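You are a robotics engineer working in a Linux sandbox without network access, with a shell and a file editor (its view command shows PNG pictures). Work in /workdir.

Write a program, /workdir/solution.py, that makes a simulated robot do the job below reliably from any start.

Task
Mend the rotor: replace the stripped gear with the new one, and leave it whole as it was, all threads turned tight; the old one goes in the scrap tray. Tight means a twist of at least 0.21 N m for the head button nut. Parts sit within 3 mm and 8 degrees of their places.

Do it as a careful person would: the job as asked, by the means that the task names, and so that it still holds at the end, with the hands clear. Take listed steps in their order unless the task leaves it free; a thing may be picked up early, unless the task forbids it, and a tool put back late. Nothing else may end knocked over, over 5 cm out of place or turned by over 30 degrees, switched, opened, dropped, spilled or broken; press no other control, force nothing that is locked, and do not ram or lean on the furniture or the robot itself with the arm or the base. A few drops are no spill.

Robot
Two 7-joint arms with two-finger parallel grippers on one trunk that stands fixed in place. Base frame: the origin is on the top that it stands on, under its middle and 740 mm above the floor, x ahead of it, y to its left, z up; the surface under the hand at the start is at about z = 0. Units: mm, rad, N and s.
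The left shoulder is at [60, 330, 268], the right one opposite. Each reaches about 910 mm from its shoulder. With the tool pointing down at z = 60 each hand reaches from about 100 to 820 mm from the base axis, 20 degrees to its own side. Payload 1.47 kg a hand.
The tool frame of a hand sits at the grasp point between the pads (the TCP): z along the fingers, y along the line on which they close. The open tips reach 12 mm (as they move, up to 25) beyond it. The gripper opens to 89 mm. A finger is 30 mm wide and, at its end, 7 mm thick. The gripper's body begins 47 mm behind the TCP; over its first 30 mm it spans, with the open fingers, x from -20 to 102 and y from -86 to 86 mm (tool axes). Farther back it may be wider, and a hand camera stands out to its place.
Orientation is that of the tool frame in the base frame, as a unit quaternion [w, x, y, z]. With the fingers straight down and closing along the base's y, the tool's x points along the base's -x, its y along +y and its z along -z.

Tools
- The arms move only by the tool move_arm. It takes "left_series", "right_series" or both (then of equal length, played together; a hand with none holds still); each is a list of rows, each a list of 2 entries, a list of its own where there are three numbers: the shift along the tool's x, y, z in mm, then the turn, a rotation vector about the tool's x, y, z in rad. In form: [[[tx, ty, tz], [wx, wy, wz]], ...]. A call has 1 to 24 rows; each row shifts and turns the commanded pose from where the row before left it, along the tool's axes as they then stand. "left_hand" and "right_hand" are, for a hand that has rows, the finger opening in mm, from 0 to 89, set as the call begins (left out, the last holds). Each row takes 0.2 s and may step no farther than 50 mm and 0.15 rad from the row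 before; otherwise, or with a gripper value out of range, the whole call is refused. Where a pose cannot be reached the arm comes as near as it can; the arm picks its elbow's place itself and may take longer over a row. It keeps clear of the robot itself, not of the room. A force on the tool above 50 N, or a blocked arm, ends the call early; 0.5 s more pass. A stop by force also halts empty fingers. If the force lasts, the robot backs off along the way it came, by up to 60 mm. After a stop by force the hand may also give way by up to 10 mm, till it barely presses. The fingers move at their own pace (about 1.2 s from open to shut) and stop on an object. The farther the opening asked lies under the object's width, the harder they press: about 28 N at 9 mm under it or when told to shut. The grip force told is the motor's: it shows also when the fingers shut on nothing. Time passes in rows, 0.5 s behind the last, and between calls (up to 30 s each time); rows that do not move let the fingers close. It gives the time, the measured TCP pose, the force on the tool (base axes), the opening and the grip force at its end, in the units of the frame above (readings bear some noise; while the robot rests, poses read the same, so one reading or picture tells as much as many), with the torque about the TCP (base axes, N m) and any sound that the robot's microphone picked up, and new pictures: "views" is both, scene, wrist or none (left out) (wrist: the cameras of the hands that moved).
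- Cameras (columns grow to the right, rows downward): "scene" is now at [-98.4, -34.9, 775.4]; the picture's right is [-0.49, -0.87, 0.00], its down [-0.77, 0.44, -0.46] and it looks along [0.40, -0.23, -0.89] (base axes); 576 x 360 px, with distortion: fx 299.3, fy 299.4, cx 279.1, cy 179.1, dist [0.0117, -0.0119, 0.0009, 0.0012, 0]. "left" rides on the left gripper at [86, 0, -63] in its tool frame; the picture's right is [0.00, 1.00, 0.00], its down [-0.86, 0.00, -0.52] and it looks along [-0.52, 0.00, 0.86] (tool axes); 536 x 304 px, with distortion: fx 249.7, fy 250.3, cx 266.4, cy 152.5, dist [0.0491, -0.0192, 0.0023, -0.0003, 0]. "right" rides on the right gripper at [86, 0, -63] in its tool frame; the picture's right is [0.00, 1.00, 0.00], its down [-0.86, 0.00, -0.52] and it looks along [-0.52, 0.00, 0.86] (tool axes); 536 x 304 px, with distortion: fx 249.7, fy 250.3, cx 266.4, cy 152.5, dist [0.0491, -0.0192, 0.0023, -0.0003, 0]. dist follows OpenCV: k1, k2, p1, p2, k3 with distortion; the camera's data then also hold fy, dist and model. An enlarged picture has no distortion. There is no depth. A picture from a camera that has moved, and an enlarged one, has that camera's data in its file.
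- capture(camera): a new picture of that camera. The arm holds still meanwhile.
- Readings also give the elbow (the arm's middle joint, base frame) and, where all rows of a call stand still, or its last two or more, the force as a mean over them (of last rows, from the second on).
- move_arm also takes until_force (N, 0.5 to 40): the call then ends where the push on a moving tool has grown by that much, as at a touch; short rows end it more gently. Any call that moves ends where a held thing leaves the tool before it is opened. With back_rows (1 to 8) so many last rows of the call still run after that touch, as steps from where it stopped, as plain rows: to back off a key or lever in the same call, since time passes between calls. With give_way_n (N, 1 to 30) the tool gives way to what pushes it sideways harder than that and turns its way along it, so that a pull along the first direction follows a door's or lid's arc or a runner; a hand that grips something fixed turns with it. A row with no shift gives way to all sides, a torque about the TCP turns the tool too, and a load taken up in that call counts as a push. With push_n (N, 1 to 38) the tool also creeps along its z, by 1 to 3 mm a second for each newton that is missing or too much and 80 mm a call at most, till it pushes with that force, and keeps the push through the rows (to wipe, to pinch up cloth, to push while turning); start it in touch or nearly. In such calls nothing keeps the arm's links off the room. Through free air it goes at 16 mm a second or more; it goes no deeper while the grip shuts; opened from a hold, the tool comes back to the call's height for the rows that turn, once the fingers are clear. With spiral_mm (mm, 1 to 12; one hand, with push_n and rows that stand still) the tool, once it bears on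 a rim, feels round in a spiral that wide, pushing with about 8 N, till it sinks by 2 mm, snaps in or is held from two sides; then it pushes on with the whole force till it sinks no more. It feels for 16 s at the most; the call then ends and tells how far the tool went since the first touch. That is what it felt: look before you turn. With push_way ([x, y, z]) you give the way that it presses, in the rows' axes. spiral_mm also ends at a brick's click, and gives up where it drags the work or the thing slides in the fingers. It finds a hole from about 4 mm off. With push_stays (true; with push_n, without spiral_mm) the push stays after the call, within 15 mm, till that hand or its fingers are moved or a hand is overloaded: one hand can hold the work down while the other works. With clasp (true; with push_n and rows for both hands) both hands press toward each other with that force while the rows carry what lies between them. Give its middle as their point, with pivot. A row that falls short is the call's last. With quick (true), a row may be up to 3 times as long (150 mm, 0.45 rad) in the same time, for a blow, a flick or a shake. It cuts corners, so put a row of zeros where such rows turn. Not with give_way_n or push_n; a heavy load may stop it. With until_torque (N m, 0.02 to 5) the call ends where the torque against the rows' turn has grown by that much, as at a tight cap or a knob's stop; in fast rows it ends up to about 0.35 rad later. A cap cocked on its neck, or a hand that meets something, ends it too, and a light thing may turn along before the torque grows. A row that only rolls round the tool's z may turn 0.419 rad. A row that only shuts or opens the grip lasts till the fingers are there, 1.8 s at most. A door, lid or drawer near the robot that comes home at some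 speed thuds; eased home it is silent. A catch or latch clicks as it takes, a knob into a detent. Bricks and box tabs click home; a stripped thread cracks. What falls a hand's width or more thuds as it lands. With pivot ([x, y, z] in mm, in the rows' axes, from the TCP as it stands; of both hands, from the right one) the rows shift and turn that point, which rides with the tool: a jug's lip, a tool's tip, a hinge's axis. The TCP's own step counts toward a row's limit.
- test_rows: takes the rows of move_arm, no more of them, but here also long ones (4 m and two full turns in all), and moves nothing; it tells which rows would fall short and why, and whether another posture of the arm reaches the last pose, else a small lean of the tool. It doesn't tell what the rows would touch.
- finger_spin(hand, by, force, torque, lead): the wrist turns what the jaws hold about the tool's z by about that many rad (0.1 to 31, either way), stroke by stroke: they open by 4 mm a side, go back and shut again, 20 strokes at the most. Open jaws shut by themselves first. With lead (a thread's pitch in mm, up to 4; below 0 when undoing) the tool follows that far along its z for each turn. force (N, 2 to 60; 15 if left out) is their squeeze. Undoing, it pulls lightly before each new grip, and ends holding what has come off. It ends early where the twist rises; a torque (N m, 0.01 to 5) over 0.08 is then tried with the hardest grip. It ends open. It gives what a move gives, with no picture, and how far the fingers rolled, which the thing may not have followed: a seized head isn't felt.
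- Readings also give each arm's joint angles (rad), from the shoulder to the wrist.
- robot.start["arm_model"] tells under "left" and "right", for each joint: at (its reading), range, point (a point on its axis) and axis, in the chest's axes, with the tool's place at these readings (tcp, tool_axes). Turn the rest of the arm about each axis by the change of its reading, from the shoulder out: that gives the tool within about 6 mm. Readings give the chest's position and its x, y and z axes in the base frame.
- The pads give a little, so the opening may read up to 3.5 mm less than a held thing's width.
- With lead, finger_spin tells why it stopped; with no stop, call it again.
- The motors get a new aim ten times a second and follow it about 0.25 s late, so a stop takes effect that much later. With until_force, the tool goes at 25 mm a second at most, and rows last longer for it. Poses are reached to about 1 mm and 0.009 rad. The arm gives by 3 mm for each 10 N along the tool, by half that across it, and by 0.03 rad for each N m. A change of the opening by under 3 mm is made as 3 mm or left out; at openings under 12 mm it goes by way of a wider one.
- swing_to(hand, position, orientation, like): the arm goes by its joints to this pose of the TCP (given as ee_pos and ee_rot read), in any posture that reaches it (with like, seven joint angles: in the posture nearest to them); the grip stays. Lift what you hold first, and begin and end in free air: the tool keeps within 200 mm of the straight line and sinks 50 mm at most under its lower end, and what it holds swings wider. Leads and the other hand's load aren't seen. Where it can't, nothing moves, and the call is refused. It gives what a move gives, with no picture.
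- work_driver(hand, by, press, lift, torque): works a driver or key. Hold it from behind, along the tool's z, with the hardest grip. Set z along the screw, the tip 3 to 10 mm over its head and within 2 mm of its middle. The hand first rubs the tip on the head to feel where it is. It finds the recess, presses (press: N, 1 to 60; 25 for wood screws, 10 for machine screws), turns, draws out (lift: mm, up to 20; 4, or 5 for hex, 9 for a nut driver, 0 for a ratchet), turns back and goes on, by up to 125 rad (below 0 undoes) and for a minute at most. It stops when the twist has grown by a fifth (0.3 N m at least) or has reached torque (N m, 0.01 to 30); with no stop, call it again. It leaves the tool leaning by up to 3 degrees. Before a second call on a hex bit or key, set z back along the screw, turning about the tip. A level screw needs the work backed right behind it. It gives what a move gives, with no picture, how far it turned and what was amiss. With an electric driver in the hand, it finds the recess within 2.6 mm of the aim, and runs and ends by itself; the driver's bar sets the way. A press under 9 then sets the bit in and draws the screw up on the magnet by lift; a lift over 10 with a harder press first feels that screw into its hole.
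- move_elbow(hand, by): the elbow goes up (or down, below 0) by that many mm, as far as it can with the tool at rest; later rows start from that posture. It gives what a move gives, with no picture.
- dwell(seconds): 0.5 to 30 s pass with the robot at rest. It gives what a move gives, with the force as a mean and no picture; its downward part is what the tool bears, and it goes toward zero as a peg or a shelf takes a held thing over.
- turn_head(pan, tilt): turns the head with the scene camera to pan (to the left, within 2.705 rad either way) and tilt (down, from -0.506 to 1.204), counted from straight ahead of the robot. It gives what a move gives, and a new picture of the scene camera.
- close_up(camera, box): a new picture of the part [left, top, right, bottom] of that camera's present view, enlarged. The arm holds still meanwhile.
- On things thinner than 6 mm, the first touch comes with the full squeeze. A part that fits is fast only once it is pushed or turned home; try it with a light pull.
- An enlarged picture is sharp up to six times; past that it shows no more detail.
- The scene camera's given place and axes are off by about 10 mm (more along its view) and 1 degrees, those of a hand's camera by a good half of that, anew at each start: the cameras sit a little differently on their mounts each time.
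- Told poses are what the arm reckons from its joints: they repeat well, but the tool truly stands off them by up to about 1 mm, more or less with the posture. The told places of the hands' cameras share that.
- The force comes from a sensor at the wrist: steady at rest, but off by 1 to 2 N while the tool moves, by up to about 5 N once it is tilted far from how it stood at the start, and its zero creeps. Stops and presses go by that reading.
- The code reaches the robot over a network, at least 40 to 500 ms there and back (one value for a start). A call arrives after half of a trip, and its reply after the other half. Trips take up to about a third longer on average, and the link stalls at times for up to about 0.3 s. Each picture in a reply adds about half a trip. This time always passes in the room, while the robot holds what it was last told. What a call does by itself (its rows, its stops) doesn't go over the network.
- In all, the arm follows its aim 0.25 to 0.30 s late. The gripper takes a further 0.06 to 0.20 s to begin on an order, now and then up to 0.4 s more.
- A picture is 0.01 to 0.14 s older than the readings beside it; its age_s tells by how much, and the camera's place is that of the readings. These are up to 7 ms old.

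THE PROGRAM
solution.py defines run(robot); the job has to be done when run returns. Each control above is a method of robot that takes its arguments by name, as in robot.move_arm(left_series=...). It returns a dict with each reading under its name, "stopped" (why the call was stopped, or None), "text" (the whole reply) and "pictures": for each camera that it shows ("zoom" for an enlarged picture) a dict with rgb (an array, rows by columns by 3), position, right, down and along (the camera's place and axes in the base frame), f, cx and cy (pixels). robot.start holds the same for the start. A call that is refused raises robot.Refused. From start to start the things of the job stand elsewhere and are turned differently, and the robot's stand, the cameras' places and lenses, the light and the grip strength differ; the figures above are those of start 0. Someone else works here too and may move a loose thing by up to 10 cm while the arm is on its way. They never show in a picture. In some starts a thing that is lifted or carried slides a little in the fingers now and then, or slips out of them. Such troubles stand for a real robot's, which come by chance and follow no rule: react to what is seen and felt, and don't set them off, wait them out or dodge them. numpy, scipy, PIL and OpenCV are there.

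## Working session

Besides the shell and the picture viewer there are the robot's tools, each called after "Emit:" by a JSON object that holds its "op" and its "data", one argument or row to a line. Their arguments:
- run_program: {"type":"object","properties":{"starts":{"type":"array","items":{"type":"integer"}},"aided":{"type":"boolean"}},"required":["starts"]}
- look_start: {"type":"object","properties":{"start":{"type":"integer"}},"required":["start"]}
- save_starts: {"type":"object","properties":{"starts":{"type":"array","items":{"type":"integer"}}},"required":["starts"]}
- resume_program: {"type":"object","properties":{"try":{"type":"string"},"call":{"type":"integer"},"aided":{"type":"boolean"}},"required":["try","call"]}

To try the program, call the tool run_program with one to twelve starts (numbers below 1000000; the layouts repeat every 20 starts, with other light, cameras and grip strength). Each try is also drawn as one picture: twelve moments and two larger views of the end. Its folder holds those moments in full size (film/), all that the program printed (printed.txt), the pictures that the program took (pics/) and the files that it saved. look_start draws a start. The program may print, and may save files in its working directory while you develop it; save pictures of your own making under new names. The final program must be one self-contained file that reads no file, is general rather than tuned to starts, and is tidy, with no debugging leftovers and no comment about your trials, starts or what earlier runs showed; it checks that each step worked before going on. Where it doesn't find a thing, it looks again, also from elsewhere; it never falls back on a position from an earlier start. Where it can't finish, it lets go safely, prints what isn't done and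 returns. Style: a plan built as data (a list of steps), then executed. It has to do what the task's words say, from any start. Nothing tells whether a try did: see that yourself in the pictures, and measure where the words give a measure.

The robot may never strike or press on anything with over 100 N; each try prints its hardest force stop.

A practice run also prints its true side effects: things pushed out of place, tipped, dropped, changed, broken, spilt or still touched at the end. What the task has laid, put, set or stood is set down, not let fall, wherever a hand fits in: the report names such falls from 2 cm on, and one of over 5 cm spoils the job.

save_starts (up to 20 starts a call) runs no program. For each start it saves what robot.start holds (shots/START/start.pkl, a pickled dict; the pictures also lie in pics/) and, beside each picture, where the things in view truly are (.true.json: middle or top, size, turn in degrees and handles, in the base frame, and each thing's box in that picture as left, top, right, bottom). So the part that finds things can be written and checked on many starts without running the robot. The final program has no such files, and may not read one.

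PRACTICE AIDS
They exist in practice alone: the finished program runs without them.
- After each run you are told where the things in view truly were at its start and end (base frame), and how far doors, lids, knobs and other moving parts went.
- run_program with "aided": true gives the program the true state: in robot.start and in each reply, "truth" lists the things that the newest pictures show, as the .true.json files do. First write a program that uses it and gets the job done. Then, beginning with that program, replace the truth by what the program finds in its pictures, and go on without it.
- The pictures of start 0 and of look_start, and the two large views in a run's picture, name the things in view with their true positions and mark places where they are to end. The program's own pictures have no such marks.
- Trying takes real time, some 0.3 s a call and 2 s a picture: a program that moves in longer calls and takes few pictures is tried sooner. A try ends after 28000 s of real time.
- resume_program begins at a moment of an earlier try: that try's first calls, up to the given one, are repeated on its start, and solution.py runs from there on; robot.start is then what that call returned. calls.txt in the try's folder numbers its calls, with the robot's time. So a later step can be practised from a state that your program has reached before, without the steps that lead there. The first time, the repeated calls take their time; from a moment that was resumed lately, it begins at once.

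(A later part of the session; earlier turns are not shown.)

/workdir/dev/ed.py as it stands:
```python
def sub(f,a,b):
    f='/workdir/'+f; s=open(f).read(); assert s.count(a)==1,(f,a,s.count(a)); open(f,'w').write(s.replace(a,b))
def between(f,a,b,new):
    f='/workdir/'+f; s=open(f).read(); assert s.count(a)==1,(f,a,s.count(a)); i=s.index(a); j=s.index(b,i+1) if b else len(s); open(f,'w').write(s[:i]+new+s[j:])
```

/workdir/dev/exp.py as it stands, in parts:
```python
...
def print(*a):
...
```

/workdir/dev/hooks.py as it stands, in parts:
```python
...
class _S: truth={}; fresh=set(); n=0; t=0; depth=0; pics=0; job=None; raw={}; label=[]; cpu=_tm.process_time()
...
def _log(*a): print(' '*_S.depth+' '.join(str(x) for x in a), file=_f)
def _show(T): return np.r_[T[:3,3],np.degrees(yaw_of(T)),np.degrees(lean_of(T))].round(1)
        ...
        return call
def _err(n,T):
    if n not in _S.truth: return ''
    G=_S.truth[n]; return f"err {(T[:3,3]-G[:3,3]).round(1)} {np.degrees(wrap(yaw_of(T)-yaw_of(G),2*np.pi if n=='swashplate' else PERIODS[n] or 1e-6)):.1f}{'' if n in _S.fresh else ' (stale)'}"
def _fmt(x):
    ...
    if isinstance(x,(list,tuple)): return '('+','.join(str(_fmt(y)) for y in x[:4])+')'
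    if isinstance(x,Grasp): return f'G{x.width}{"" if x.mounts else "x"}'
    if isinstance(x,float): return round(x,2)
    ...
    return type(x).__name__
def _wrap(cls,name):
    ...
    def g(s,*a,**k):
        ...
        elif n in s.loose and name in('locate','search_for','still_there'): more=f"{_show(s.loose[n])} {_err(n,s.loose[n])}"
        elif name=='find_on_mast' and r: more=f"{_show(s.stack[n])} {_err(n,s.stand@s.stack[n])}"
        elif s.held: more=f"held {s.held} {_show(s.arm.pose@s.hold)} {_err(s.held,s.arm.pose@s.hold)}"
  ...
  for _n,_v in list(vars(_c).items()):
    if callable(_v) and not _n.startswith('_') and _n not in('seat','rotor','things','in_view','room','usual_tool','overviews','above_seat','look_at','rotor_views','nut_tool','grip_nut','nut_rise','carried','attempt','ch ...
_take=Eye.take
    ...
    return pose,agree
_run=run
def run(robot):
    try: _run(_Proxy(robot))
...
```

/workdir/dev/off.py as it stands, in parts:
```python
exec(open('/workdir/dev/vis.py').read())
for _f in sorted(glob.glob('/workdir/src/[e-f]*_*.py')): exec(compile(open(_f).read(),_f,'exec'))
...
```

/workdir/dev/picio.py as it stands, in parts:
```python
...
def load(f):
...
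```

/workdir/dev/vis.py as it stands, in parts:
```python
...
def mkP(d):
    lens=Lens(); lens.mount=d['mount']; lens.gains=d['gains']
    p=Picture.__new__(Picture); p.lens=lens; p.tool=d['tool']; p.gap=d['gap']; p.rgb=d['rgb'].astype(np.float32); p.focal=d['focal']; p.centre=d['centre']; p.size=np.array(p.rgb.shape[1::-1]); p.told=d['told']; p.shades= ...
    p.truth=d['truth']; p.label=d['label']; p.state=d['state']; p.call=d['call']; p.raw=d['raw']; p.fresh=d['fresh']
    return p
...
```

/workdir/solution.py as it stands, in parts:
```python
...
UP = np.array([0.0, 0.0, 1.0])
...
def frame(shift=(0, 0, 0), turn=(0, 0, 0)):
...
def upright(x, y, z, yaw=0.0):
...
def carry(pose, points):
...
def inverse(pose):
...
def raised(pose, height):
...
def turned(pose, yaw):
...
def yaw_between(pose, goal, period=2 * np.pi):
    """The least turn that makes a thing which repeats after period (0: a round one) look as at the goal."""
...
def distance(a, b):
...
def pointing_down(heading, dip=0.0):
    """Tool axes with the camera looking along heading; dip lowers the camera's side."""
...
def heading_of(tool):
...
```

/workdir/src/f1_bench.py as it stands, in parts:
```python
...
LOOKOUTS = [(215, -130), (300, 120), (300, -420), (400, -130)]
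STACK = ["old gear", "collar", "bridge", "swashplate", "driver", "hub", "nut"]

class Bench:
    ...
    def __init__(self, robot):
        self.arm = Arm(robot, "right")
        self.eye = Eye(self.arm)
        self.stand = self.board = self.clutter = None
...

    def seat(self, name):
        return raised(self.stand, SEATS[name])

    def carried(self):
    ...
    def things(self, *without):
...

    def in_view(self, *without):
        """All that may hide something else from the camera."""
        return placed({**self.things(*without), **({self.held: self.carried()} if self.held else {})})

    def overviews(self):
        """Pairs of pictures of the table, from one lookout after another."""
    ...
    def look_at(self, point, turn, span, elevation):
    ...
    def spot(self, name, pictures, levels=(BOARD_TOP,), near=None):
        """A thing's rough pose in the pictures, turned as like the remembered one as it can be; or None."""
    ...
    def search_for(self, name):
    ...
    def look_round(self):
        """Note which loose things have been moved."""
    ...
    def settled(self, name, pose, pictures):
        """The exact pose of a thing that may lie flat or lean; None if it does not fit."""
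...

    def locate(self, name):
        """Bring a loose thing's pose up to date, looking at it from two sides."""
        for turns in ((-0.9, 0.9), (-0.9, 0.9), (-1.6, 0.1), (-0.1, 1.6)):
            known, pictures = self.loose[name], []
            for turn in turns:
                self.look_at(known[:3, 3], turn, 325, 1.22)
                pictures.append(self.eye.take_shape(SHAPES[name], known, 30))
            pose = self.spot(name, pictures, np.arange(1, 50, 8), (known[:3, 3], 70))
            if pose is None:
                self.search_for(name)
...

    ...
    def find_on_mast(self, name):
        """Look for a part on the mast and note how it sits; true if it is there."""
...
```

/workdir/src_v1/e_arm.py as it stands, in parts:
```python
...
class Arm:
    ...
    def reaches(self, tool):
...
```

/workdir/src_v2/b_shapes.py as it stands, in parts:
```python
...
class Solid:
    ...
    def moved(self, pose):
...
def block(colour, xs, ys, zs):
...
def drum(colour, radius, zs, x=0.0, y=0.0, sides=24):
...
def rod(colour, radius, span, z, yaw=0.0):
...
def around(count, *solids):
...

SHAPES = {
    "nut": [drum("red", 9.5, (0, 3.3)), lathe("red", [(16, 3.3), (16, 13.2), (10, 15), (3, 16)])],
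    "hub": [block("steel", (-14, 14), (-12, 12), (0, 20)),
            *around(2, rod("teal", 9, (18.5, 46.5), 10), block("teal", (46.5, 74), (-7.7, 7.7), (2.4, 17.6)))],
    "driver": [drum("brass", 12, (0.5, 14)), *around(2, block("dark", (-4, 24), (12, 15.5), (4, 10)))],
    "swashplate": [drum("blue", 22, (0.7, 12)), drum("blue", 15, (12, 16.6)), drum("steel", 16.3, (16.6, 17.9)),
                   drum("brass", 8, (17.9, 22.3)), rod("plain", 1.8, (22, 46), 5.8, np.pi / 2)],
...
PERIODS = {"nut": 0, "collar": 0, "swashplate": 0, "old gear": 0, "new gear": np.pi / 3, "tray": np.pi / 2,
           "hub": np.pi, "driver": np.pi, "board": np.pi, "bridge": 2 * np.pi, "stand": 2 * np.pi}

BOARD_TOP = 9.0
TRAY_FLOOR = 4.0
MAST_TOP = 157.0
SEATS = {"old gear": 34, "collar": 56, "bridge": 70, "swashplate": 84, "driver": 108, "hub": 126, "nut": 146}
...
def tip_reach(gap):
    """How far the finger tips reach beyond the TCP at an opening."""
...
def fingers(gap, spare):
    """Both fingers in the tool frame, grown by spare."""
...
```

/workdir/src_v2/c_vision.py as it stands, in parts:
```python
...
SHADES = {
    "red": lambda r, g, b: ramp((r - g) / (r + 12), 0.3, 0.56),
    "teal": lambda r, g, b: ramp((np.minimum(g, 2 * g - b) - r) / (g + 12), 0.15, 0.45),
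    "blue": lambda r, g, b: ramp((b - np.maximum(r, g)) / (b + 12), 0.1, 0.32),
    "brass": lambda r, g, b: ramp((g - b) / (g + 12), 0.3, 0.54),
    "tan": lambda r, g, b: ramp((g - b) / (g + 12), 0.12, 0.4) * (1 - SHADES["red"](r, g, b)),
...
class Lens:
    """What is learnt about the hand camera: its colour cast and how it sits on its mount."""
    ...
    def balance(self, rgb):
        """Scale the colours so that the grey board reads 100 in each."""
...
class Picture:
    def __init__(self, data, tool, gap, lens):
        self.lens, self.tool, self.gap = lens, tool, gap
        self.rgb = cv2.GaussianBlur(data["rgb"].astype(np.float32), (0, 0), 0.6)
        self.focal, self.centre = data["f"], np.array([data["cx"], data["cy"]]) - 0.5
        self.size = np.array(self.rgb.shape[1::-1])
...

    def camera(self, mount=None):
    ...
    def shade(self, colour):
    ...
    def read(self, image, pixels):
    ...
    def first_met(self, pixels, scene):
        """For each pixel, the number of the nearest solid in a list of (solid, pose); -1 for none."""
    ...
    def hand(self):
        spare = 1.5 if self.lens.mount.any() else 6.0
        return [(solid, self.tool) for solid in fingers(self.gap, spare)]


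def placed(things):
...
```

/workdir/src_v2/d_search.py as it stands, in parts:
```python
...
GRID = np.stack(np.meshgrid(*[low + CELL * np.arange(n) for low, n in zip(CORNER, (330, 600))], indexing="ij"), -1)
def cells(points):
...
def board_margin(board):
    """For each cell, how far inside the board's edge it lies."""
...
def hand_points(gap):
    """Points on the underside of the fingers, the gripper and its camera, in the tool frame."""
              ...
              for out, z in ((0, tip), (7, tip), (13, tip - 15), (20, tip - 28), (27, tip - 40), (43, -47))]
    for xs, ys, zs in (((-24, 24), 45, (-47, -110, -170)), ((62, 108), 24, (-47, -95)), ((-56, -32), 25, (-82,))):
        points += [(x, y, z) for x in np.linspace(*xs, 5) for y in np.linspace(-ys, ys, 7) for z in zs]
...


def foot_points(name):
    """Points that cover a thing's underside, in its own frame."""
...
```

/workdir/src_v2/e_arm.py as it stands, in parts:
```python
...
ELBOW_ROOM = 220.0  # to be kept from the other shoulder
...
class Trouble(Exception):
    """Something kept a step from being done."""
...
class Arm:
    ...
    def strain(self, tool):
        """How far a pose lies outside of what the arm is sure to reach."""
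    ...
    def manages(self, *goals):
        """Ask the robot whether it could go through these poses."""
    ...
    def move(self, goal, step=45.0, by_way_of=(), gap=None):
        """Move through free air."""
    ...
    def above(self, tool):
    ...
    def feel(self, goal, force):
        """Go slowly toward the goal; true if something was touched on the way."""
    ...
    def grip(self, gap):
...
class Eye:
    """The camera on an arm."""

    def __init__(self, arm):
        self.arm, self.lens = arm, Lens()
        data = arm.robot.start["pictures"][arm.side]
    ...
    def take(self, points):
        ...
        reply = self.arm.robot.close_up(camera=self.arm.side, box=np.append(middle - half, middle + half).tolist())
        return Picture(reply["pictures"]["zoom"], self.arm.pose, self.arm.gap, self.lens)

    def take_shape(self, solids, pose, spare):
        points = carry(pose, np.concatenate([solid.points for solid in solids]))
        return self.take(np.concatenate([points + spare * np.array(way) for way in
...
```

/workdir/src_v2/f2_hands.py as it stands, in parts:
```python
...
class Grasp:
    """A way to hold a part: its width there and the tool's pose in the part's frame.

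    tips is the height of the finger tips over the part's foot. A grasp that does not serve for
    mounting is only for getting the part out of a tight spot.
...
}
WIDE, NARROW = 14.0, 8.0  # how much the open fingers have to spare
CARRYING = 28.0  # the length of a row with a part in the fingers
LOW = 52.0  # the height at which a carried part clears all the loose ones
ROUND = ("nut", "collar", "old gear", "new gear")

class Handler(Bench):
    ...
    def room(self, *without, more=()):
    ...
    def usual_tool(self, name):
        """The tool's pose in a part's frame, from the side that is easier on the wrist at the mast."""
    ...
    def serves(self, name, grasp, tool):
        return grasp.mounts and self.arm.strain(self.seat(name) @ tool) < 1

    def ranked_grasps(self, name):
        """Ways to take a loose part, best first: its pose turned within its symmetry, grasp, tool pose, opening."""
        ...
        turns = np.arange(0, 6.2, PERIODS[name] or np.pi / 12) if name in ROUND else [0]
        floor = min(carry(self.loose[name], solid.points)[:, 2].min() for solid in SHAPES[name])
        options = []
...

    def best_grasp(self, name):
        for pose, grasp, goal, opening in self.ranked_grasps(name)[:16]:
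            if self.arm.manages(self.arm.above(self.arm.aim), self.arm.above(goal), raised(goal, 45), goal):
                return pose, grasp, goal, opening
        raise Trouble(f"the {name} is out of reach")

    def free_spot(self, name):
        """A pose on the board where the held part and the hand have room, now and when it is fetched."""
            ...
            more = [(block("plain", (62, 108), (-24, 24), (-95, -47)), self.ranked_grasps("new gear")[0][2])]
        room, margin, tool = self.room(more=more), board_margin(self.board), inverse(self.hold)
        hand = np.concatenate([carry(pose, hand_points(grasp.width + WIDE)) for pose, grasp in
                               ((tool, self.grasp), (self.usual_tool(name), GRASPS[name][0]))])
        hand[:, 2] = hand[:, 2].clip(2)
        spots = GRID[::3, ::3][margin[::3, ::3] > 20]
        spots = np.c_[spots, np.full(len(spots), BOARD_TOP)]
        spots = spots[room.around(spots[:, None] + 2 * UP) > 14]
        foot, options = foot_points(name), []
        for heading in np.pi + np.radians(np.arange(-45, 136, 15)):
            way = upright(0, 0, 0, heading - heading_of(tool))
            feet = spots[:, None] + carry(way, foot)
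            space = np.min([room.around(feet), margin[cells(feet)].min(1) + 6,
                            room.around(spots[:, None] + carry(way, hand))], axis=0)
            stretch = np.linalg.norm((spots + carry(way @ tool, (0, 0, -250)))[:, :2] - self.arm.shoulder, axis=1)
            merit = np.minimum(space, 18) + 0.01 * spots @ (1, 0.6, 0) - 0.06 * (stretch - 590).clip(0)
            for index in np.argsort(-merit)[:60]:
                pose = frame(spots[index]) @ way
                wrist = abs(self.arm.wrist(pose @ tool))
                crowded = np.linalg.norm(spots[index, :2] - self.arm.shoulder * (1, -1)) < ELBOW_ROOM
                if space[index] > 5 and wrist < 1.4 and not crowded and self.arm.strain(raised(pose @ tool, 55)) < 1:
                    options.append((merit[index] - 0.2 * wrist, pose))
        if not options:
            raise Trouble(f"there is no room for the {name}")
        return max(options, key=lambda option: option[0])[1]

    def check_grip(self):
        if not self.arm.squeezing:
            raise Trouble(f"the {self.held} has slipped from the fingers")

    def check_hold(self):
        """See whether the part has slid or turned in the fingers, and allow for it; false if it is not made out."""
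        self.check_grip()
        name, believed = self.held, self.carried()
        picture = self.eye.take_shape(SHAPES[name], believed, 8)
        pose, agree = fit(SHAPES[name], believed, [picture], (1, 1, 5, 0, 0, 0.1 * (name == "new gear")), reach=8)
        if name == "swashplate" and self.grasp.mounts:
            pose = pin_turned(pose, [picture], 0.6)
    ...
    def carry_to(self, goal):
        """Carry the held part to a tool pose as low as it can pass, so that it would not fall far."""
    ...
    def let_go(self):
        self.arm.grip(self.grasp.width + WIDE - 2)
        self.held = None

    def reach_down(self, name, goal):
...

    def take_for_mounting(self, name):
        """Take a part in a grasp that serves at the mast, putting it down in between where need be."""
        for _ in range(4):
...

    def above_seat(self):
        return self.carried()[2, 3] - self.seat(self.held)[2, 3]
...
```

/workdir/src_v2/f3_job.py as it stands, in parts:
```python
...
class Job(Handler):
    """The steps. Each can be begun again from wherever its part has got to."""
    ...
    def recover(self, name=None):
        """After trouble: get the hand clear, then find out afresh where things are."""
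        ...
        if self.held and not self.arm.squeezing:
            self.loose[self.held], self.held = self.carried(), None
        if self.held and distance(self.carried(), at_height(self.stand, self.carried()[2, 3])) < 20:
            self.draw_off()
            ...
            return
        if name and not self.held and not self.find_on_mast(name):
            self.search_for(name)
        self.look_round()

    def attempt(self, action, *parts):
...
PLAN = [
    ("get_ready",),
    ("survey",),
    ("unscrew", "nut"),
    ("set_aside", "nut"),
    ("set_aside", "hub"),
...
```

View /tmp/m.png

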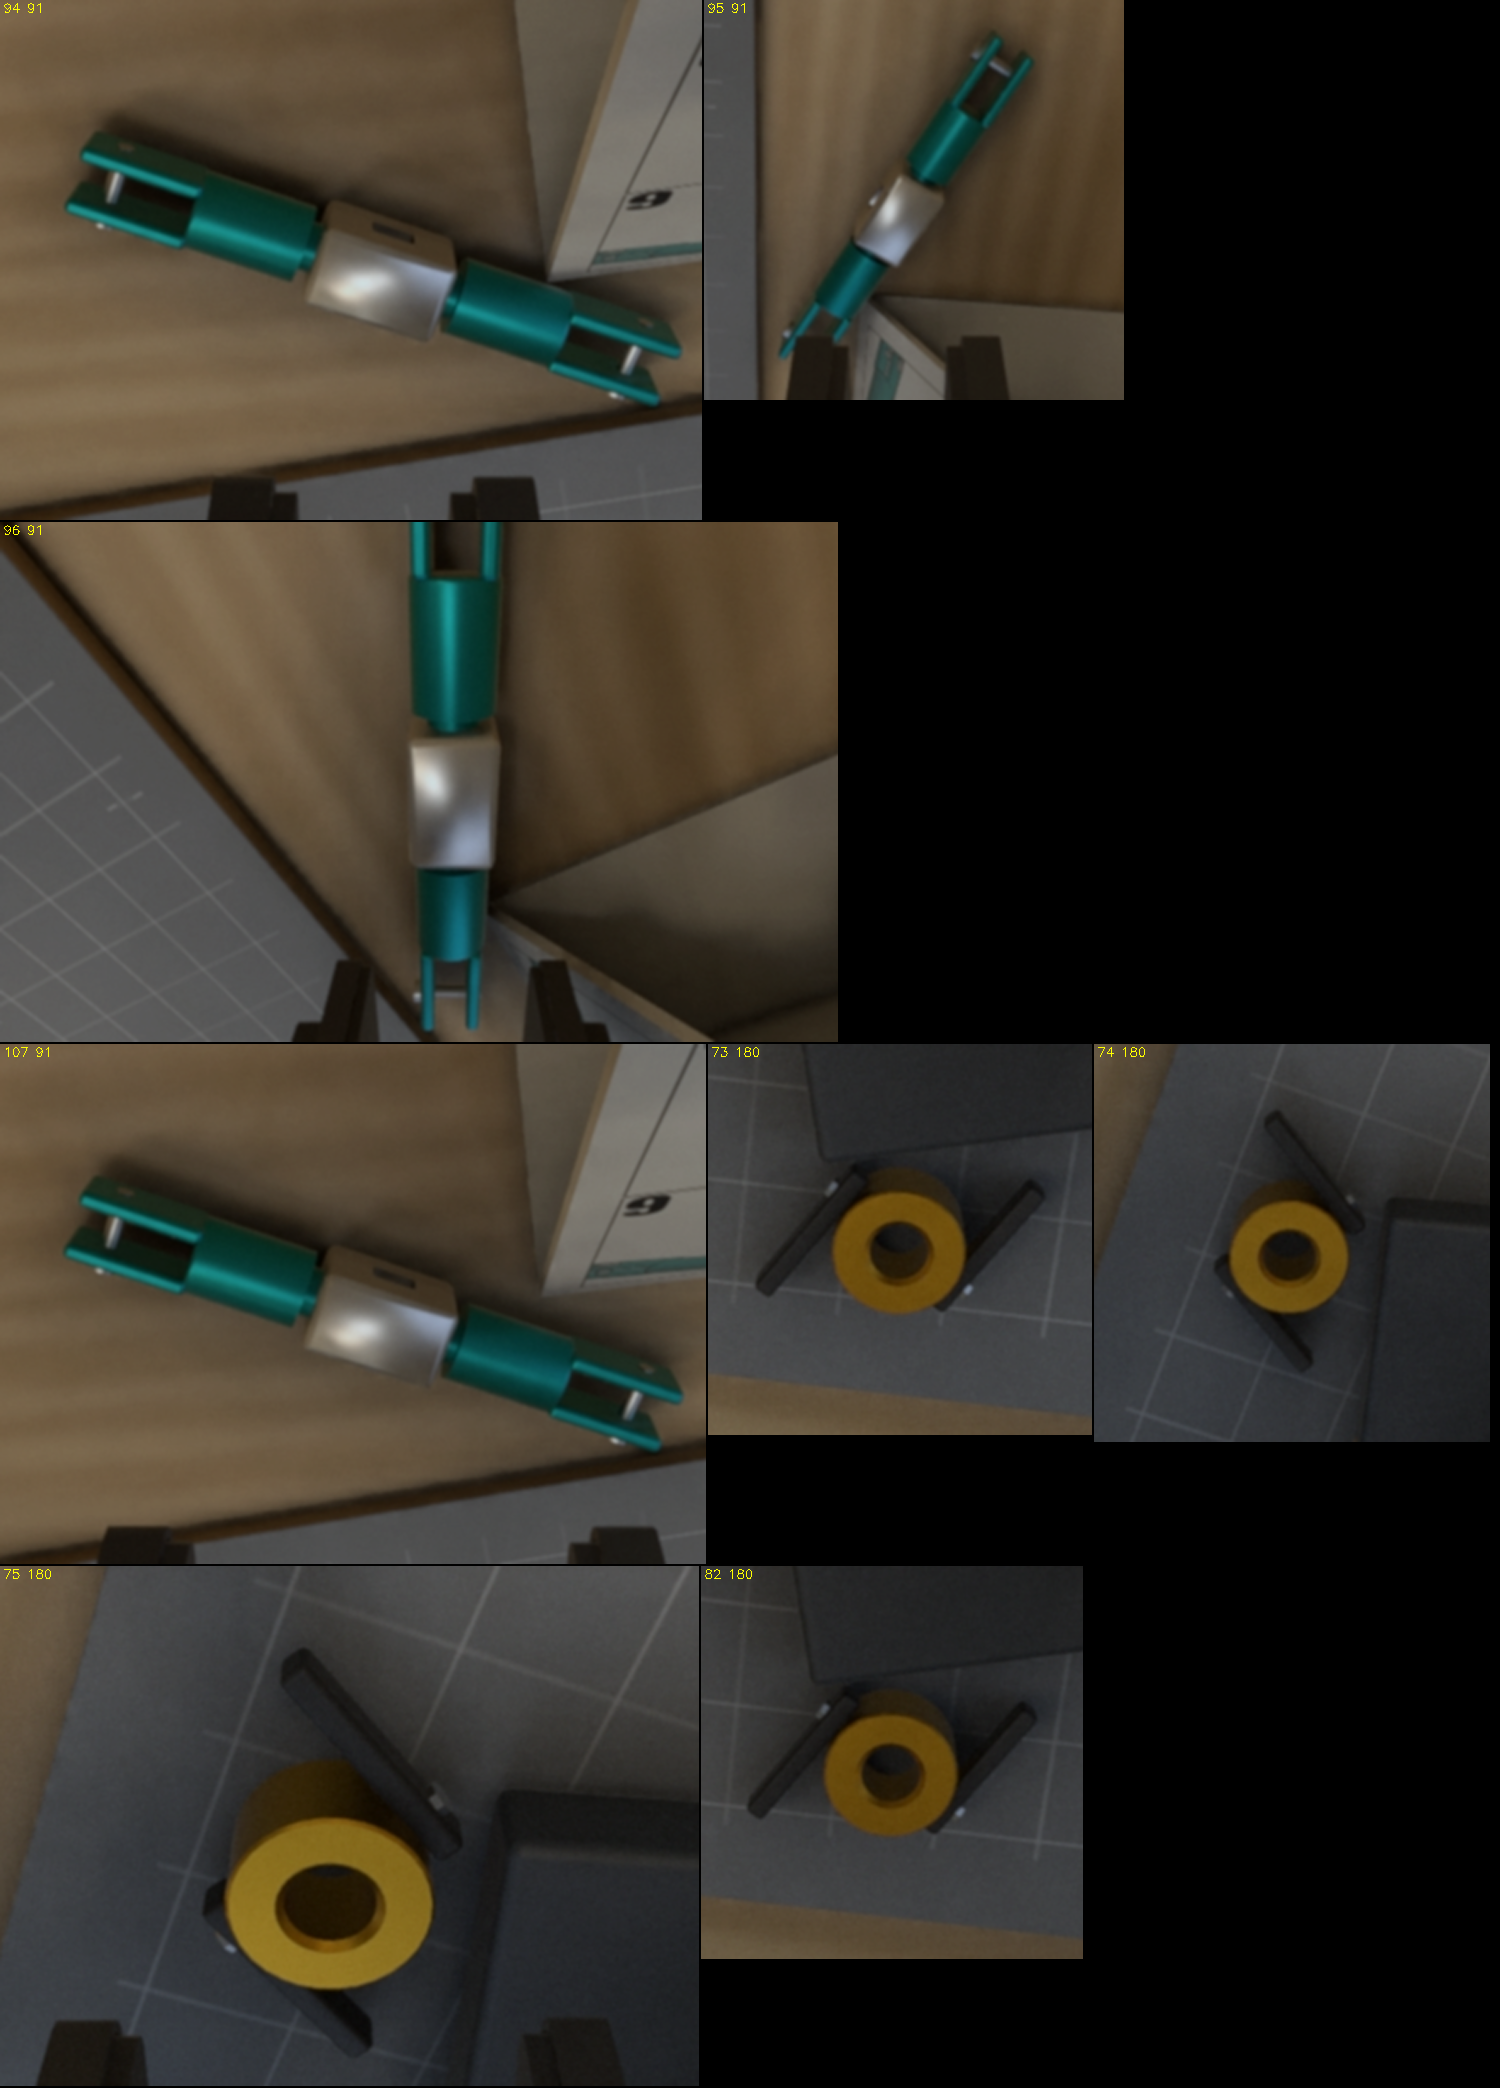

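```bash
cd /workdir; python3 - <<'E'
exec(open('dev/ed.py').read())
f='src/b_shapes.py'
sub(f,"""            *around(2, rod("teal", 9, (18.5, 46.5), 10), block("teal", (46.5, 74), (-7.7, 7.7), (2.4, 17.6)))],""",
"""            *around(2, rod("teal", 9, (18.5, 46.5), 10),
                    *[block("teal", (46.5, 74), (-7.7, 7.7), zs) for zs in ((2.2, 5.2), (14.8, 17.8))],
                    drum("steel", 2.2, (2, 18), x=66, sides=12), drum("steel", 4, (17.8, 19.4), x=66, sides=12))],""")
sub(f,"""SHAPES = {
""",'''def corners(solids):
    return np.concatenate([solid.points for solid in solids])


def centred(solids, pose):
    """The pose shifted so that the solids stand on the level 0, their middle over the origin."""
    points = carry(pose, corners(solids))
    return frame(-np.append((points.min(0) + points.max(0))[:2] / 2, points[:, 2].min())) @ pose


def lying(name, roll, yaw=0.0):
    """A part's shape when it has been turned by yaw and then rolled over by roll, in degrees."""
    pose = centred(SHAPES[name], frame(turn=(np.radians(roll), 0, 0)) @ upright(0, 0, 0, np.radians(yaw)))
    return [solid.moved(pose) for solid in SHAPES[name]]


SHAPES = {
''')
sub(f,"""BOARD_TOP = 9.0
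""",'''# A fallen part counts as a shape of its own for each way it can lie. On its side, its top faces along -y.
LIES = {name: [f"{name} on its side", f"{name} on its back"] for name in ("nut", "hub", "driver", "swashplate")}
LIES["collar"] = ["collar on its side"]
for part, lies in LIES.items():
    for lie, roll in zip(lies, (90, 180)):
        SHAPES[lie] = lying(part, roll, -54 if lie == "driver on its side" else 0)
        PERIODS[lie] = PERIODS[part] if roll == 180 else np.pi

BOARD_TOP = 9.0
''')
sub(f,"""    "swashplate": [drum("blue", 22""","""    "swashplate": [drum("blue", 22""")
f='src/c_vision.py'
sub(f,"""    def __init__(self, data, tool, gap, lens):
        self.lens, self.tool, self.gap = lens, tool, gap
""","""    def __init__(self, data, tool, gap, lens):
        self.lens, self.tool, self.gap = lens, tool, gap
        self.load = []  # the solids of a held part, which hide what lies behind them
""")
sub(f,"for solid in fingers(self.gap, spare)]","for solid in fingers(self.gap, spare)] + self.load")
s=open('/workdir/'+f).read()
s=s.rstrip('\n')+'''


def support(solids, pose, pictures, others):
    """How many more of a shape's pixels show its colours than not."""
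    total = 0.0
    for picture in pictures:
        pixels = np.argwhere(np.ones(picture.size))
        met = picture.first_met(pixels, [(solid, pose) for solid in solids] + others + picture.hand())
        for number, solid in enumerate(solids):
            if solid.colour in SHADES:
                total += (2 * picture.read(picture.shade(solid.colour), pixels[met == number]).clip(0, 1) - 1).sum()
    return total


'''
open('/workdir/'+f,'w').write(s)
f='src/d_search.py'
sub(f,"""    for xs, ys, zs in (((-24, 24), 45, (-47, -110, -170)), ((62, 108), 24, (-47, -95)), ((-56, -32), 25, (-82,))):""",
"""    for xs, ys, zs in (((-24, 24), 45, (-47, -110, -170)), ((62, 108), 24, (-47, -95)), ((-56, -32), 25, (-82,)),
                       ((-35, 35), 35, (-240,))):""")
f='src/e_arm.py'
sub(f,"""    def __init__(self, arm):
        self.arm, self.lens = arm, Lens()""","""    def __init__(self, arm, load):
        self.arm, self.load, self.lens = arm, load, Lens()""")
sub(f,"""        return Picture(reply["pictures"]["zoom"], self.arm.pose, self.arm.gap, self.lens)""",
"""        picture = Picture(reply["pictures"]["zoom"], self.arm.pose, self.arm.gap, self.lens)
        picture.load = self.load()
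        return picture""")
sub(f,"""        points = carry(pose, np.concatenate([solid.points for solid in solids]))""","""        points = carry(pose, corners(solids))""")
f='src/f1_bench.py'
sub(f,"Eye(self.arm)","Eye(self.arm, self.load)")
sub(f,"""        return raised(self.stand, SEATS[name])""","""        return raised(self.stand, SEATS.get(name, 0))""")
sub(f,'''    def in_view(self, *without):
        """All that may hide something else from the camera."""
        return placed({**self.things(*without), **({self.held: self.carried()} if self.held else {})})
''','''    def load(self):
        return placed({self.held: self.carried()} if self.held else {})

    def in_view(self, *without):
        return placed(self.things(*without))
''')
sub(f,'''    def locate(self, name):
        """Bring a loose thing's pose up to date, looking at it from two sides."""
        for turns in ((-0.9, 0.9), (-0.9, 0.9), (-1.6, 0.1), (-0.1, 1.6)):
            known, pictures = self.loose[name], []
            for turn in turns:
                self.look_at(known[:3, 3], turn, 325, 1.22)
                pictures.append(self.eye.take_shape(SHAPES[name], known, 30))
            pose = self.spot(name, pictures, np.arange(1, 50, 8), (known[:3, 3], 70))
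''','''    def close_views(self, name, pose, turns, elevation=1.22):
        pictures = []
        for turn in turns:
            self.look_at(pose[:3, 3], turn, 325, elevation)
            pictures.append(self.eye.take_shape(SHAPES[name], pose, 30))
        return pictures

    def identify(self, name):
        """Look for a part that may have fallen, and note it under the name of the way it lies."""
        lies = [name, *LIES.get(name, [])]
        for lie in lies:
            self.loose.pop(lie, None)
        for overview, shape in ((overview, lie) for overview in self.overviews() for lie in lies):
            rough = self.spot(shape, overview)
            if rough is None:
                continue
            pictures, found = self.close_views(name, rough, (-1.5, 0, 1.5), 1.05), []
            for lie in lies:
                guess = self.spot(lie, pictures, FLOORS, (rough[:3, 3], 50))
                for turn in () if guess is None else (0, np.pi) if lie.endswith("side") else (0,):
                    pose = self.settled(lie, turned(guess, turn), pictures)
                    if pose is not None:
                        found.append((support(SHAPES[lie], pose, pictures, self.in_view("tray")), lie, pose))
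            if found:
                _, lie, self.loose[lie] = max(found, key=lambda entry: entry[0])
                return
        raise Trouble(f"the {name} is nowhere to be seen")

    def locate(self, name):
        """Bring a loose thing's pose up to date, looking at it from two sides."""
        for turns in ((-0.9, 0.9), (-0.9, 0.9), (-1.6, 0.1), (-0.1, 1.6)):
            known = self.loose[name]
            pictures = self.close_views(name, known, turns)
            pose = self.spot(name, pictures, FLOORS, (known[:3, 3], 70))
''')
sub(f,"""STACK = [""","""FLOORS = np.arange(1, 50, 8)  # the levels at which a loose part is looked for
STACK = [""")
f='src/f2_hands.py'
between(f,'''    tips is the height of the finger tips''','''WIDE, NARROW''','''    tips is the height of the finger tips over the part's foot. Only a proper grasp serves to mount the
    part or to tip it over; the others are for getting it out of a tight spot.
    """

    def __init__(self, width, tips, heading=0.0, dip=0.0, lean=0.0, along=0.0, proper=True):
        self.width, self.proper = width, proper
        tool = (frame((along, 0, tips), (np.radians(lean), 0, 0)) @ pointing_down(*np.radians((heading, dip)))
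                @ frame((-9 * bool(dip), 0, -tip_reach(width))))
        self.tools = [tool, upright(0, 0, 0, np.pi) @ tool]


# The first grasp of each part is the usual one. Low parts are taken aslant, so that the mast passes
# beside the gripper's body.
HUB_ENDS = [Grasp(width, 3, along=side * along, proper=False) for width, along in ((18, 33), (15.4, 63))
            for side in (-1, 1)]
GRASPS = {
    "nut": [Grasp(32, 4.5)],
    "hub": [Grasp(24, 3), Grasp(24, 3, along=10), Grasp(24, 3, along=-10), Grasp(24, 13.5), *HUB_ENDS],
    "driver": [Grasp(31, 2.5), *[Grasp(24, 2.5, heading, proper=False) for heading in (25, 45, 65)]],
    "swashplate": [Grasp(44, 6.5, -90), *[Grasp(15.4, 18.7, heading, proper=False) for heading in range(0, 180, 30)]],
    "bridge": [Grasp(30, 1.8, along=-35), Grasp(30, 1.8, along=-50),
               *[Grasp(30, 1.8, along=along, proper=False) for along in (28, 45)]],
    "collar": [Grasp(21, 4.8, -90, dip=32), Grasp(21, 3, proper=False)],
    "old gear": [Grasp(27.3, 13, -90, dip=32), Grasp(27.3, 11, proper=False)],
    "new gear": [Grasp(27.3, 13, -90, dip=32), Grasp(27.3, 11, proper=False)],
    "nut on its side": [Grasp(16, 11), Grasp(32, 11, 90, proper=False)],
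    "nut on its back": [Grasp(32, 4.8, dip=32), Grasp(32, 4.5, proper=False)],
    "hub on its side": [Grasp(20, 12), *HUB_ENDS],
    "hub on its back": [*[Grasp(18, 6, lean=15, along=along) for along in (33, -33)], Grasp(24, 3, proper=False),
                        *HUB_ENDS],
    "driver on its side": [Grasp(14, 11)],
    "driver on its back": [Grasp(31, 4.8, dip=32), Grasp(31, 2.5, proper=False),
                           *[Grasp(24, 2.5, -heading, proper=False) for heading in (25, 45, 65)]],
    "swashplate on its side": [Grasp(22, 16)],
    "swashplate on its back": [Grasp(44, 12, dip=32), Grasp(44, 12, proper=False)],
    "collar on its side": [Grasp(13.5, 10), Grasp(21, 6, 90, proper=False)],
}
# The turns, in degrees about a lying part's own axes, that tip it on toward standing upright.
TIPS = {lie: [(-50, 0, 0)] if lie.endswith("side") else [(0, 90, 0), (0, -90, 0)] for lie in sum(LIES.values(), [])}
TIPS["hub on its back"] = [(70, 0, 0), (-70, 0, 0)]
''')
sub(f,'''ROUND = ("nut", "collar", "old gear", "new gear")''','''ROUND = ("nut", "collar", "old gear", "new gear", "nut on its back", "swashplate on its back")''')
sub(f,'''        return grasp.mounts and self.arm.strain(self.seat(name) @ tool) < 1''','''        return grasp.proper and (name in TIPS or self.arm.strain(self.seat(name) @ tool) < 1)''')
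sub(f,'''        floor = min(carry(self.loose[name], solid.points)[:, 2].min() for solid in SHAPES[name])''','''        floor = carry(self.loose[name], corners(SHAPES[name]))[:, 2].min()''')
sub(f,'''    def best_grasp(self, name):
        for pose, grasp, goal, opening in self.ranked_grasps(name)[:16]:
            if self.arm.manages(self.arm.above(self.arm.aim), self.arm.above(goal), raised(goal, 45), goal):
                return pose, grasp, goal, opening
''','''    def reaches(self, goal):
        return self.arm.manages(self.arm.above(self.arm.aim), self.arm.above(goal), raised(goal, 45), goal)

    def best_grasp(self, name):
        for pose, grasp, goal, opening in self.ranked_grasps(name)[:16]:
            if self.reaches(goal):
                return pose, grasp, goal, opening
''')
between(f,'''        room, margin, tool = self.room(more=more)''','''    def check_grip''','''        room, margin, tool = self.room(more=more), board_margin(self.board), inverse(self.hold)
        uses = [(tool, self.grasp)]
        if not (name in TIPS and self.grasp.proper):
            uses.append((self.usual_tool(name), GRASPS[name][0]))
        hand = np.concatenate([carry(pose, hand_points(grasp.width + WIDE)) for pose, grasp in uses])
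        hand[:, 2] = hand[:, 2].clip(2)
        spots = GRID[::3, ::3][margin[::3, ::3] > 20]
        spots = np.c_[spots, np.full(len(spots), BOARD_TOP)]
        spots = spots[(room.around(spots[:, None] + 2 * UP) > 14)
                      & (np.linalg.norm(spots[:, :2] - self.arm.shoulder * (1, -1), axis=1) > ELBOW_ROOM)]
        foot, options = foot_points(name), []
        for heading in np.pi + np.radians(np.arange(-90, 181, 15)):
            way = upright(0, 0, 0, heading - heading_of(tool))
            feet = spots[:, None] + carry(way, foot)
            space = np.min([room.around(feet), margin[cells(feet)].min(1) + 6,
                            room.around(spots[:, None] + carry(way, hand))], axis=0)
            stretch = np.linalg.norm((spots + carry(way @ tool, (0, 0, -250)))[:, :2] - self.arm.shoulder, axis=1)
            merit = np.minimum(space, 18) + 0.01 * spots @ (1, 0.6, 0) - 0.06 * (stretch - 590).clip(0)
            for index in np.argsort(-merit)[:60]:
                pose = frame(spots[index]) @ way
                wrist = max(abs(self.arm.wrist(pose @ use)) for use, _ in uses)
                if space[index] > 5 and wrist < 1.8 and self.arm.strain(raised(pose @ tool, 55)) < 1:
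                    options.append((merit[index] - 0.2 * wrist - 6 * (wrist > 1.4), pose))
        tried = []
        for _, pose in sorted(options, key=lambda option: -option[0]):
            if len(tried) < 16 and all(distance(pose, other) > 40 or abs(yaw_between(pose, other)) > 0.4
                                       for other in tried):
                if self.reaches(pose @ tool):
                    return pose
                tried.append(pose)
        raise Trouble(f"there is no room for the {name}")

''')
sub(f,'''        picture = self.eye.take_shape(SHAPES[name], believed, 8)
''','''        picture = self.eye.take_shape(SHAPES[name], believed, 8)
        picture.load = []
''')
sub(f,"self.grasp.mounts:","self.grasp.proper:")
sub(f,'''    def take_for_mounting(self, name):
        """Take a part in a grasp that serves at the mast, putting it down in between where need be."""''','''    def take_properly(self, name):
        """Take a part in a grasp that serves for what is to come, putting it down in between where need be."""''')
sub(f,'''    def above_seat(self):''','''    def tilt_hold(self):
        """Reckon the held part's foot to lie where it will be once the part is tipped past its balance."""
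        name, tool = self.held, inverse(self.hold)
        tilt = min((frame(turn=np.radians(turn)) for turn in TIPS[name]), key=lambda tilt: (tilt @ tool)[2, 2])
        tilt = centred(SHAPES[name], tilt)
        lowest = carry(tilt @ tool, hand_points(self.grasp.width + LOOSE))[:, 2].min()
        self.hold = self.hold @ inverse(raised(tilt, max(-lowest, 0)))

    def leave(self):
        """Lower the held part onto a free spot and draw the fingers back, leaving it to settle by itself."""
        goal = self.free_spot(self.held) @ inverse(self.hold)
        self.carry_to(raised(goal, LOW - BOARD_TOP))
        self.arm.feel(goal, 2.5)
        self.arm.grip(self.grasp.width + LOOSE)
        self.held = None
        self.arm.move(self.arm.aim @ frame((0, 0, -30)), step=4)

    def stand_up(self, name):
        """Tip a part that has fallen over until it stands upright."""
        for _ in range(6):
            lies = [lie for lie in LIES.get(name, []) if lie in self.loose]
            if not lies:
                return
            self.take_properly(lies[0])
            self.tilt_hold()
            self.leave()
            self.identify(name)
        raise Trouble(f"the {name} does not come to stand upright")

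    def above_seat(self):''')
sub(f,"WIDE, NARROW = 14.0, 8.0  #","WIDE, NARROW, LOOSE = 14.0, 8.0, 4.0  #")
f='src/f3_job.py'
s=open('/workdir/'+f).read().replace('take_for_mounting','take_properly'); open('/workdir/'+f,'w').write(s)
sub(f,"""            self.loose[self.held], self.held = self.carried(), None
""","""            self.held = None
""")
sub(f,"""        if name and not self.held and not self.find_on_mast(name):
            self.search_for(name)
        self.look_round()
""","""        if self.held in TIPS:
            self.leave()
        if name and not self.held and not self.find_on_mast(name):
            self.identify(name)
        self.look_round()
        self.stand_up(name)
""")
f='dev/hooks.py'
sub(f,"def _err(n,T):\n","def _err(n,T):\n    if ' on its' in n: b=n.split(' on its')[0]; return f\"true {_S.raw[b]['centre']} {_S.raw[b]['yaw']} tilt {_S.raw[b]['tilt']}\" if b in _S.raw else ''\n")
sub(f,"""f'G{x.width}{"" if x.mounts else "x"}'""","""f'G{x.width}{"" if x.proper else "x"}'""")
sub(f,"'ranked_grasps','floor_under')","'ranked_grasps','floor_under','load','reaches','close_views')")
sub(f,"        elif name=='find_on_mast' and r:","        elif name=='identify': more=' '.join(f\"{k} {_show(v)} {_err(k,v)} T{_S.raw.get(n,{}).get('tilt')}\" for k,v in s.loose.items() if k.startswith(n))\n        elif name=='find_on_mast' and r:")
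sub(f,"_run=run\n","_sup=support\ndef support(solids,pose,*a):\n    r=_sup(solids,pose,*a); _log('   support',[k for k,v in SHAPES.items() if v is solids],round(r),_show(pose)); return r\n_run=run\n")
f='dev/vis.py'
sub(f,"p.shades={}\n","p.shades={}; p.load=[]\n")
E
grep -n "mounts" src/*; cat > build.sh <<'E'
#!/bin/bash
cd /workdir; cat src/[a-f]*.py > solution.py
[ "$1" = dev ] && cat dev/hooks.py $2 >> solution.py
python3 -c "import ast;ast.parse(open('/workdir/solution.py').read())" && wc -l solution.py
E
cat > dev/x_tip.py <<'E'

# ---- dev experiment: tumble each part on purpose, then stand it up
def _lie(j,name): return next(k for k in [name,*LIES.get(name,[])] if k in j.loose)
def tumble(j,name):
    fw={'nut':(Grasp(32,4.8,dip=32),[(0,90,0),(0,-90,0)]),'driver':(Grasp(31,4.8,dip=32),[(0,90,0),(0,-90,0)]),'collar':(Grasp(21,4.8,dip=32),[(0,90,0),(0,-90,0)]),
        'hub':(Grasp(18,6,lean=15,along=33),[(70,0,0),(-70,0,0)]),'swashplate':(Grasp(44,5,90,dip=32),[(90,0,0),(-90,0,0)])}
    old=GRASPS[name]; GRASPS[name]=[fw[name][0]]+[Grasp(old[0].width,4,fw[name][0].width==44 and 90,proper=False)]; TIPS[name]=fw[name][1]
    try: j.take_properly(name); j.tilt_hold(); j.leave()
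    finally: GRASPS[name]=old; del TIPS[name]
    j.identify(name); lie=_lie(j,name); print(name,'1:',lie,_S.raw[name]['tilt'])
    if lie.endswith('side'):
        TIPS[lie]=[(50,0,0)]
        try: j.take_properly(lie); j.tilt_hold(); j.leave()
        finally: TIPS[lie]=[(-50,0,0)]
        j.identify(name); print(name,'2:',_lie(j,name),_S.raw[name]['tilt'])
    j.stand_up(name); print(name,'end:',_lie(j,name),_S.raw[name]['tilt'])
def _tumble(j,name):
    try: tumble(j,name)
    except Trouble as e:
        print('tumble',name,e); j.recover(name)
Job.tumble=_tumble
PLAN[:]=PLAN[:4]+[('tumble','nut'),PLAN[4],('tumble','hub'),PLAN[5],('tumble','driver'),PLAN[6],('tumble','swashplate'),PLAN[7],PLAN[8],('tumble','collar')]
TRIES=2
E
./build.sh dev dev/x_tip.py; python3 -c "
exec(open('/workdir/dev/off.py').read())
for k in SHAPES: c=corners(SHAPES[k]); print(k,c.min(0).round(1),c.max(0).round(1))"
```

```text
1693 solution.py
nut [-16. -16.   0.] [16. 16. 16.]
hub [-74. -12.   0.] [74. 12. 20.]
driver [-24.  -15.5   0.5] [24.  15.5 14. ]
swashplate [-22.  -22.    0.7] [22.  46.  22.3]
bridge [-76. -15.   0.] [76. 40. 34.]
collar [-10.5 -10.5   0. ] [10.5 10.5 13.5]
old gear [-49. -49.   0.] [49. 49. 22.]
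new gear [-49.3 -49.3   0. ] [49.3 49.3 22. ]
tray [-70. -70.   0.] [70.  70.  24.5]
stand [-85. -62.   0.] [ 85.  60. 157.]
board [-365. -140.    0.] [365. 140.   9.]
nut on its side [-16.  -8.   0.] [16.  8. 32.]
nut on its back [-16. -16.   0.] [16. 16. 16.]
hub on its side [-74. -10.   0.] [74. 10. 24.]
hub on its back [-74. -12.   0.] [74. 12. 20.]
driver on its side [-26.6  -6.8   0. ] [26.6  6.8 24.7]
driver on its back [-24.  -15.5   0. ] [24.  15.5 13.5]
swashplate on its side [-22.  -10.8   0. ] [22.  10.8 68. ]
swashplate on its back [-22. -34.   0.] [22.  34.  21.6]
collar on its side [-10.5  -6.8   0. ] [10.5  6.8 21. ]
```

```bash
cd /workdir; python3 - <<'E'
exec(open('dev/ed.py').read())
f='src/b_shapes.py'
sub(f,'''    """A part's shape when it has been turned by yaw and then rolled over by roll, in degrees."""
    pose = centred(SHAPES[name], frame(turn=(np.radians(roll), 0, 0)) @ upright(0, 0, 0, np.radians(yaw)))
    return [solid.moved(pose) for solid in SHAPES[name]]''','''    """A part's body when it has been turned by yaw and then rolled over by roll, in degrees."""
    body = [solid for solid in SHAPES[name] if solid.colour != "plain"]
    pose = centred(body, frame(turn=(np.radians(roll), 0, 0)) @ upright(0, 0, 0, np.radians(yaw)))
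    return [solid.moved(pose) for solid in body]''')
E
./build.sh dev dev/x_tip.py
```

```text
1694 solution.py
```

Emit:
{"op": "run_program", "data": {
  "starts": [0,2],
  "aided": true
}}

```text
start 0: the program ran to its end; ended at 211 s after 108 calls; force stops 0; side effects: none; picture: runs/022_start0/film.png
truly, at the start (base frame, mm): mast stand middle [282.0, -247.0, 88.0], turned -72.0 degrees; tail drive gear middle [282.0, -247.0, 39.0], turned -72.0 degrees; new gear middle [198.0, -52.0, 20.0], turned -43.0 degrees; bearing bridge middle [294.0, -243.0, 96.0], turned -72.0 degrees; swashplate middle [294.0, -244.0, 105.0], turned -72.0 degrees; swash driver middle [282.0, -247.0, 124.0], turned -72.0 degrees; rotor hub middle [282.0, -247.0, 145.0], turned -72.0 degrees; head button nut middle [282.0, -247.0, 163.0], turned -72.0 degrees; stripped gear middle [282.0, -247.0, 54.0], turned -72.0 degrees; scrap top [317.0, -430.0, 13.0], turned -90.0 degrees; rotor leaflet middle [553.0, -145.0, 133.0], turned -93.0 degrees; scrap tray middle [317.0, -430.0, 22.0], turned -90.0 degrees; grey kit board middle [287.0, -169.0, 11.0], turned -90.0 degrees
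truly, at the end (base frame, mm): mast stand middle [282.0, -247.0, 88.0], turned -72.0 degrees; tail drive gear middle [282.0, -247.0, 39.0], turned -72.0 degrees; new gear middle [198.0, -52.0, 20.0], turned -43.0 degrees; bearing bridge middle [294.0, -243.0, 96.0], turned -72.0 degrees; swashplate middle [294.0, -243.0, 105.0], turned -72.0 degrees; swash driver middle [282.0, -247.0, 124.0], turned -72.0 degrees; rotor hub middle [282.0, -247.0, 145.0], turned -72.0 degrees; head button nut middle [368.0, 136.0, 17.0], turned -9.0 degrees; stripped gear middle [282.0, -247.0, 54.0], turned -72.0 degrees; scrap top [317.0, -429.0, 13.0], turned -90.0 degrees; grey kit board middle [287.0, -169.0, 11.0], turned -90.0 degrees; rotor leaflet middle [553.0, -145.0, 133.0], turned -93.0 degrees; scrap tray middle [317.0, -429.0, 22.0], turned -90.0 degrees
set_aside nut: a place is out of reach
set_aside nut: a place is out of reach
withdraw: a place is out of reach
Not done: set_aside nut; tumble nut; set_aside hub; tumble hub; set_aside driver; tumble driver; set_aside swashplate; tumble swashplate; set_aside bridge; set_aside collar.
t 211.1 calls 108 pics 13

start 2: the program ran to its end; ended at 647 s after 348 calls; force stops 0; side effects: none; picture: runs/022_start2/film.png
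truly, at the start (base frame, mm): mast stand middle [270.0, -166.0, 88.0], turned -87.0 degrees; tail drive gear middle [270.0, -166.0, 39.0], turned -87.0 degrees; new gear middle [171.0, -7.0, 20.0], turned -94.0 degrees; bearing bridge middle [282.0, -165.0, 96.0], turned -87.0 degrees; swashplate middle [282.0, -165.0, 105.0], turned -87.0 degrees; swash driver middle [270.0, -166.0, 124.0], turned -87.0 degrees; rotor hub middle [270.0, -166.0, 145.0], turned -87.0 degrees; head button nut middle [270.0, -166.0, 163.0], turned -87.0 degrees; stripped gear middle [270.0, -166.0, 54.0], turned -87.0 degrees; scrap top [320.0, -400.0, 13.0], turned -90.0 degrees; rotor leaflet middle [554.0, -130.0, 133.0], turned -91.0 degrees; scrap tray middle [320.0, -400.0, 22.0], turned -90.0 degrees; grey kit board middle [290.0, -140.0, 11.0], turned -90.0 degrees
truly, at the end (base frame, mm): mast stand middle [270.0, -166.0, 88.0], turned -87.0 degrees; tail drive gear middle [270.0, -166.0, 39.0], turned -87.0 degrees; new gear middle [171.0, -7.0, 20.0], turned -94.0 degrees; bearing bridge middle [282.0, -165.0, 96.0], turned -87.0 degrees; swashplate middle [282.0, -165.0, 105.0], turned -87.0 degrees; swash driver middle [270.0, -166.0, 124.0], turned -87.0 degrees; rotor hub middle [366.0, 134.0, 19.0], turned -75.0 degrees; head button nut middle [399.0, 190.0, 17.0], turned -44.0 degrees; stripped gear middle [270.0, -166.0, 54.0], turned -87.0 degrees; scrap top [320.0, -400.0, 13.0], turned -90.0 degrees; rotor leaflet middle [554.0, -130.0, 133.0], turned -91.0 degrees; grey kit board middle [290.0, -140.0, 11.0], turned -90.0 degrees
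nut 1: nut on its side 90
nut 2: nut on its back 180
nut end: nut 0
tumble hub there is no good grasp on the hub
set_aside driver: the fingers met something beside the driver
set_aside driver: the fingers met something beside the driver
Not done: set_aside driver; tumble driver; set_aside swashplate; tumble swashplate; set_aside bridge; set_aside collar.
t 647.0 calls 348 pics 80
```

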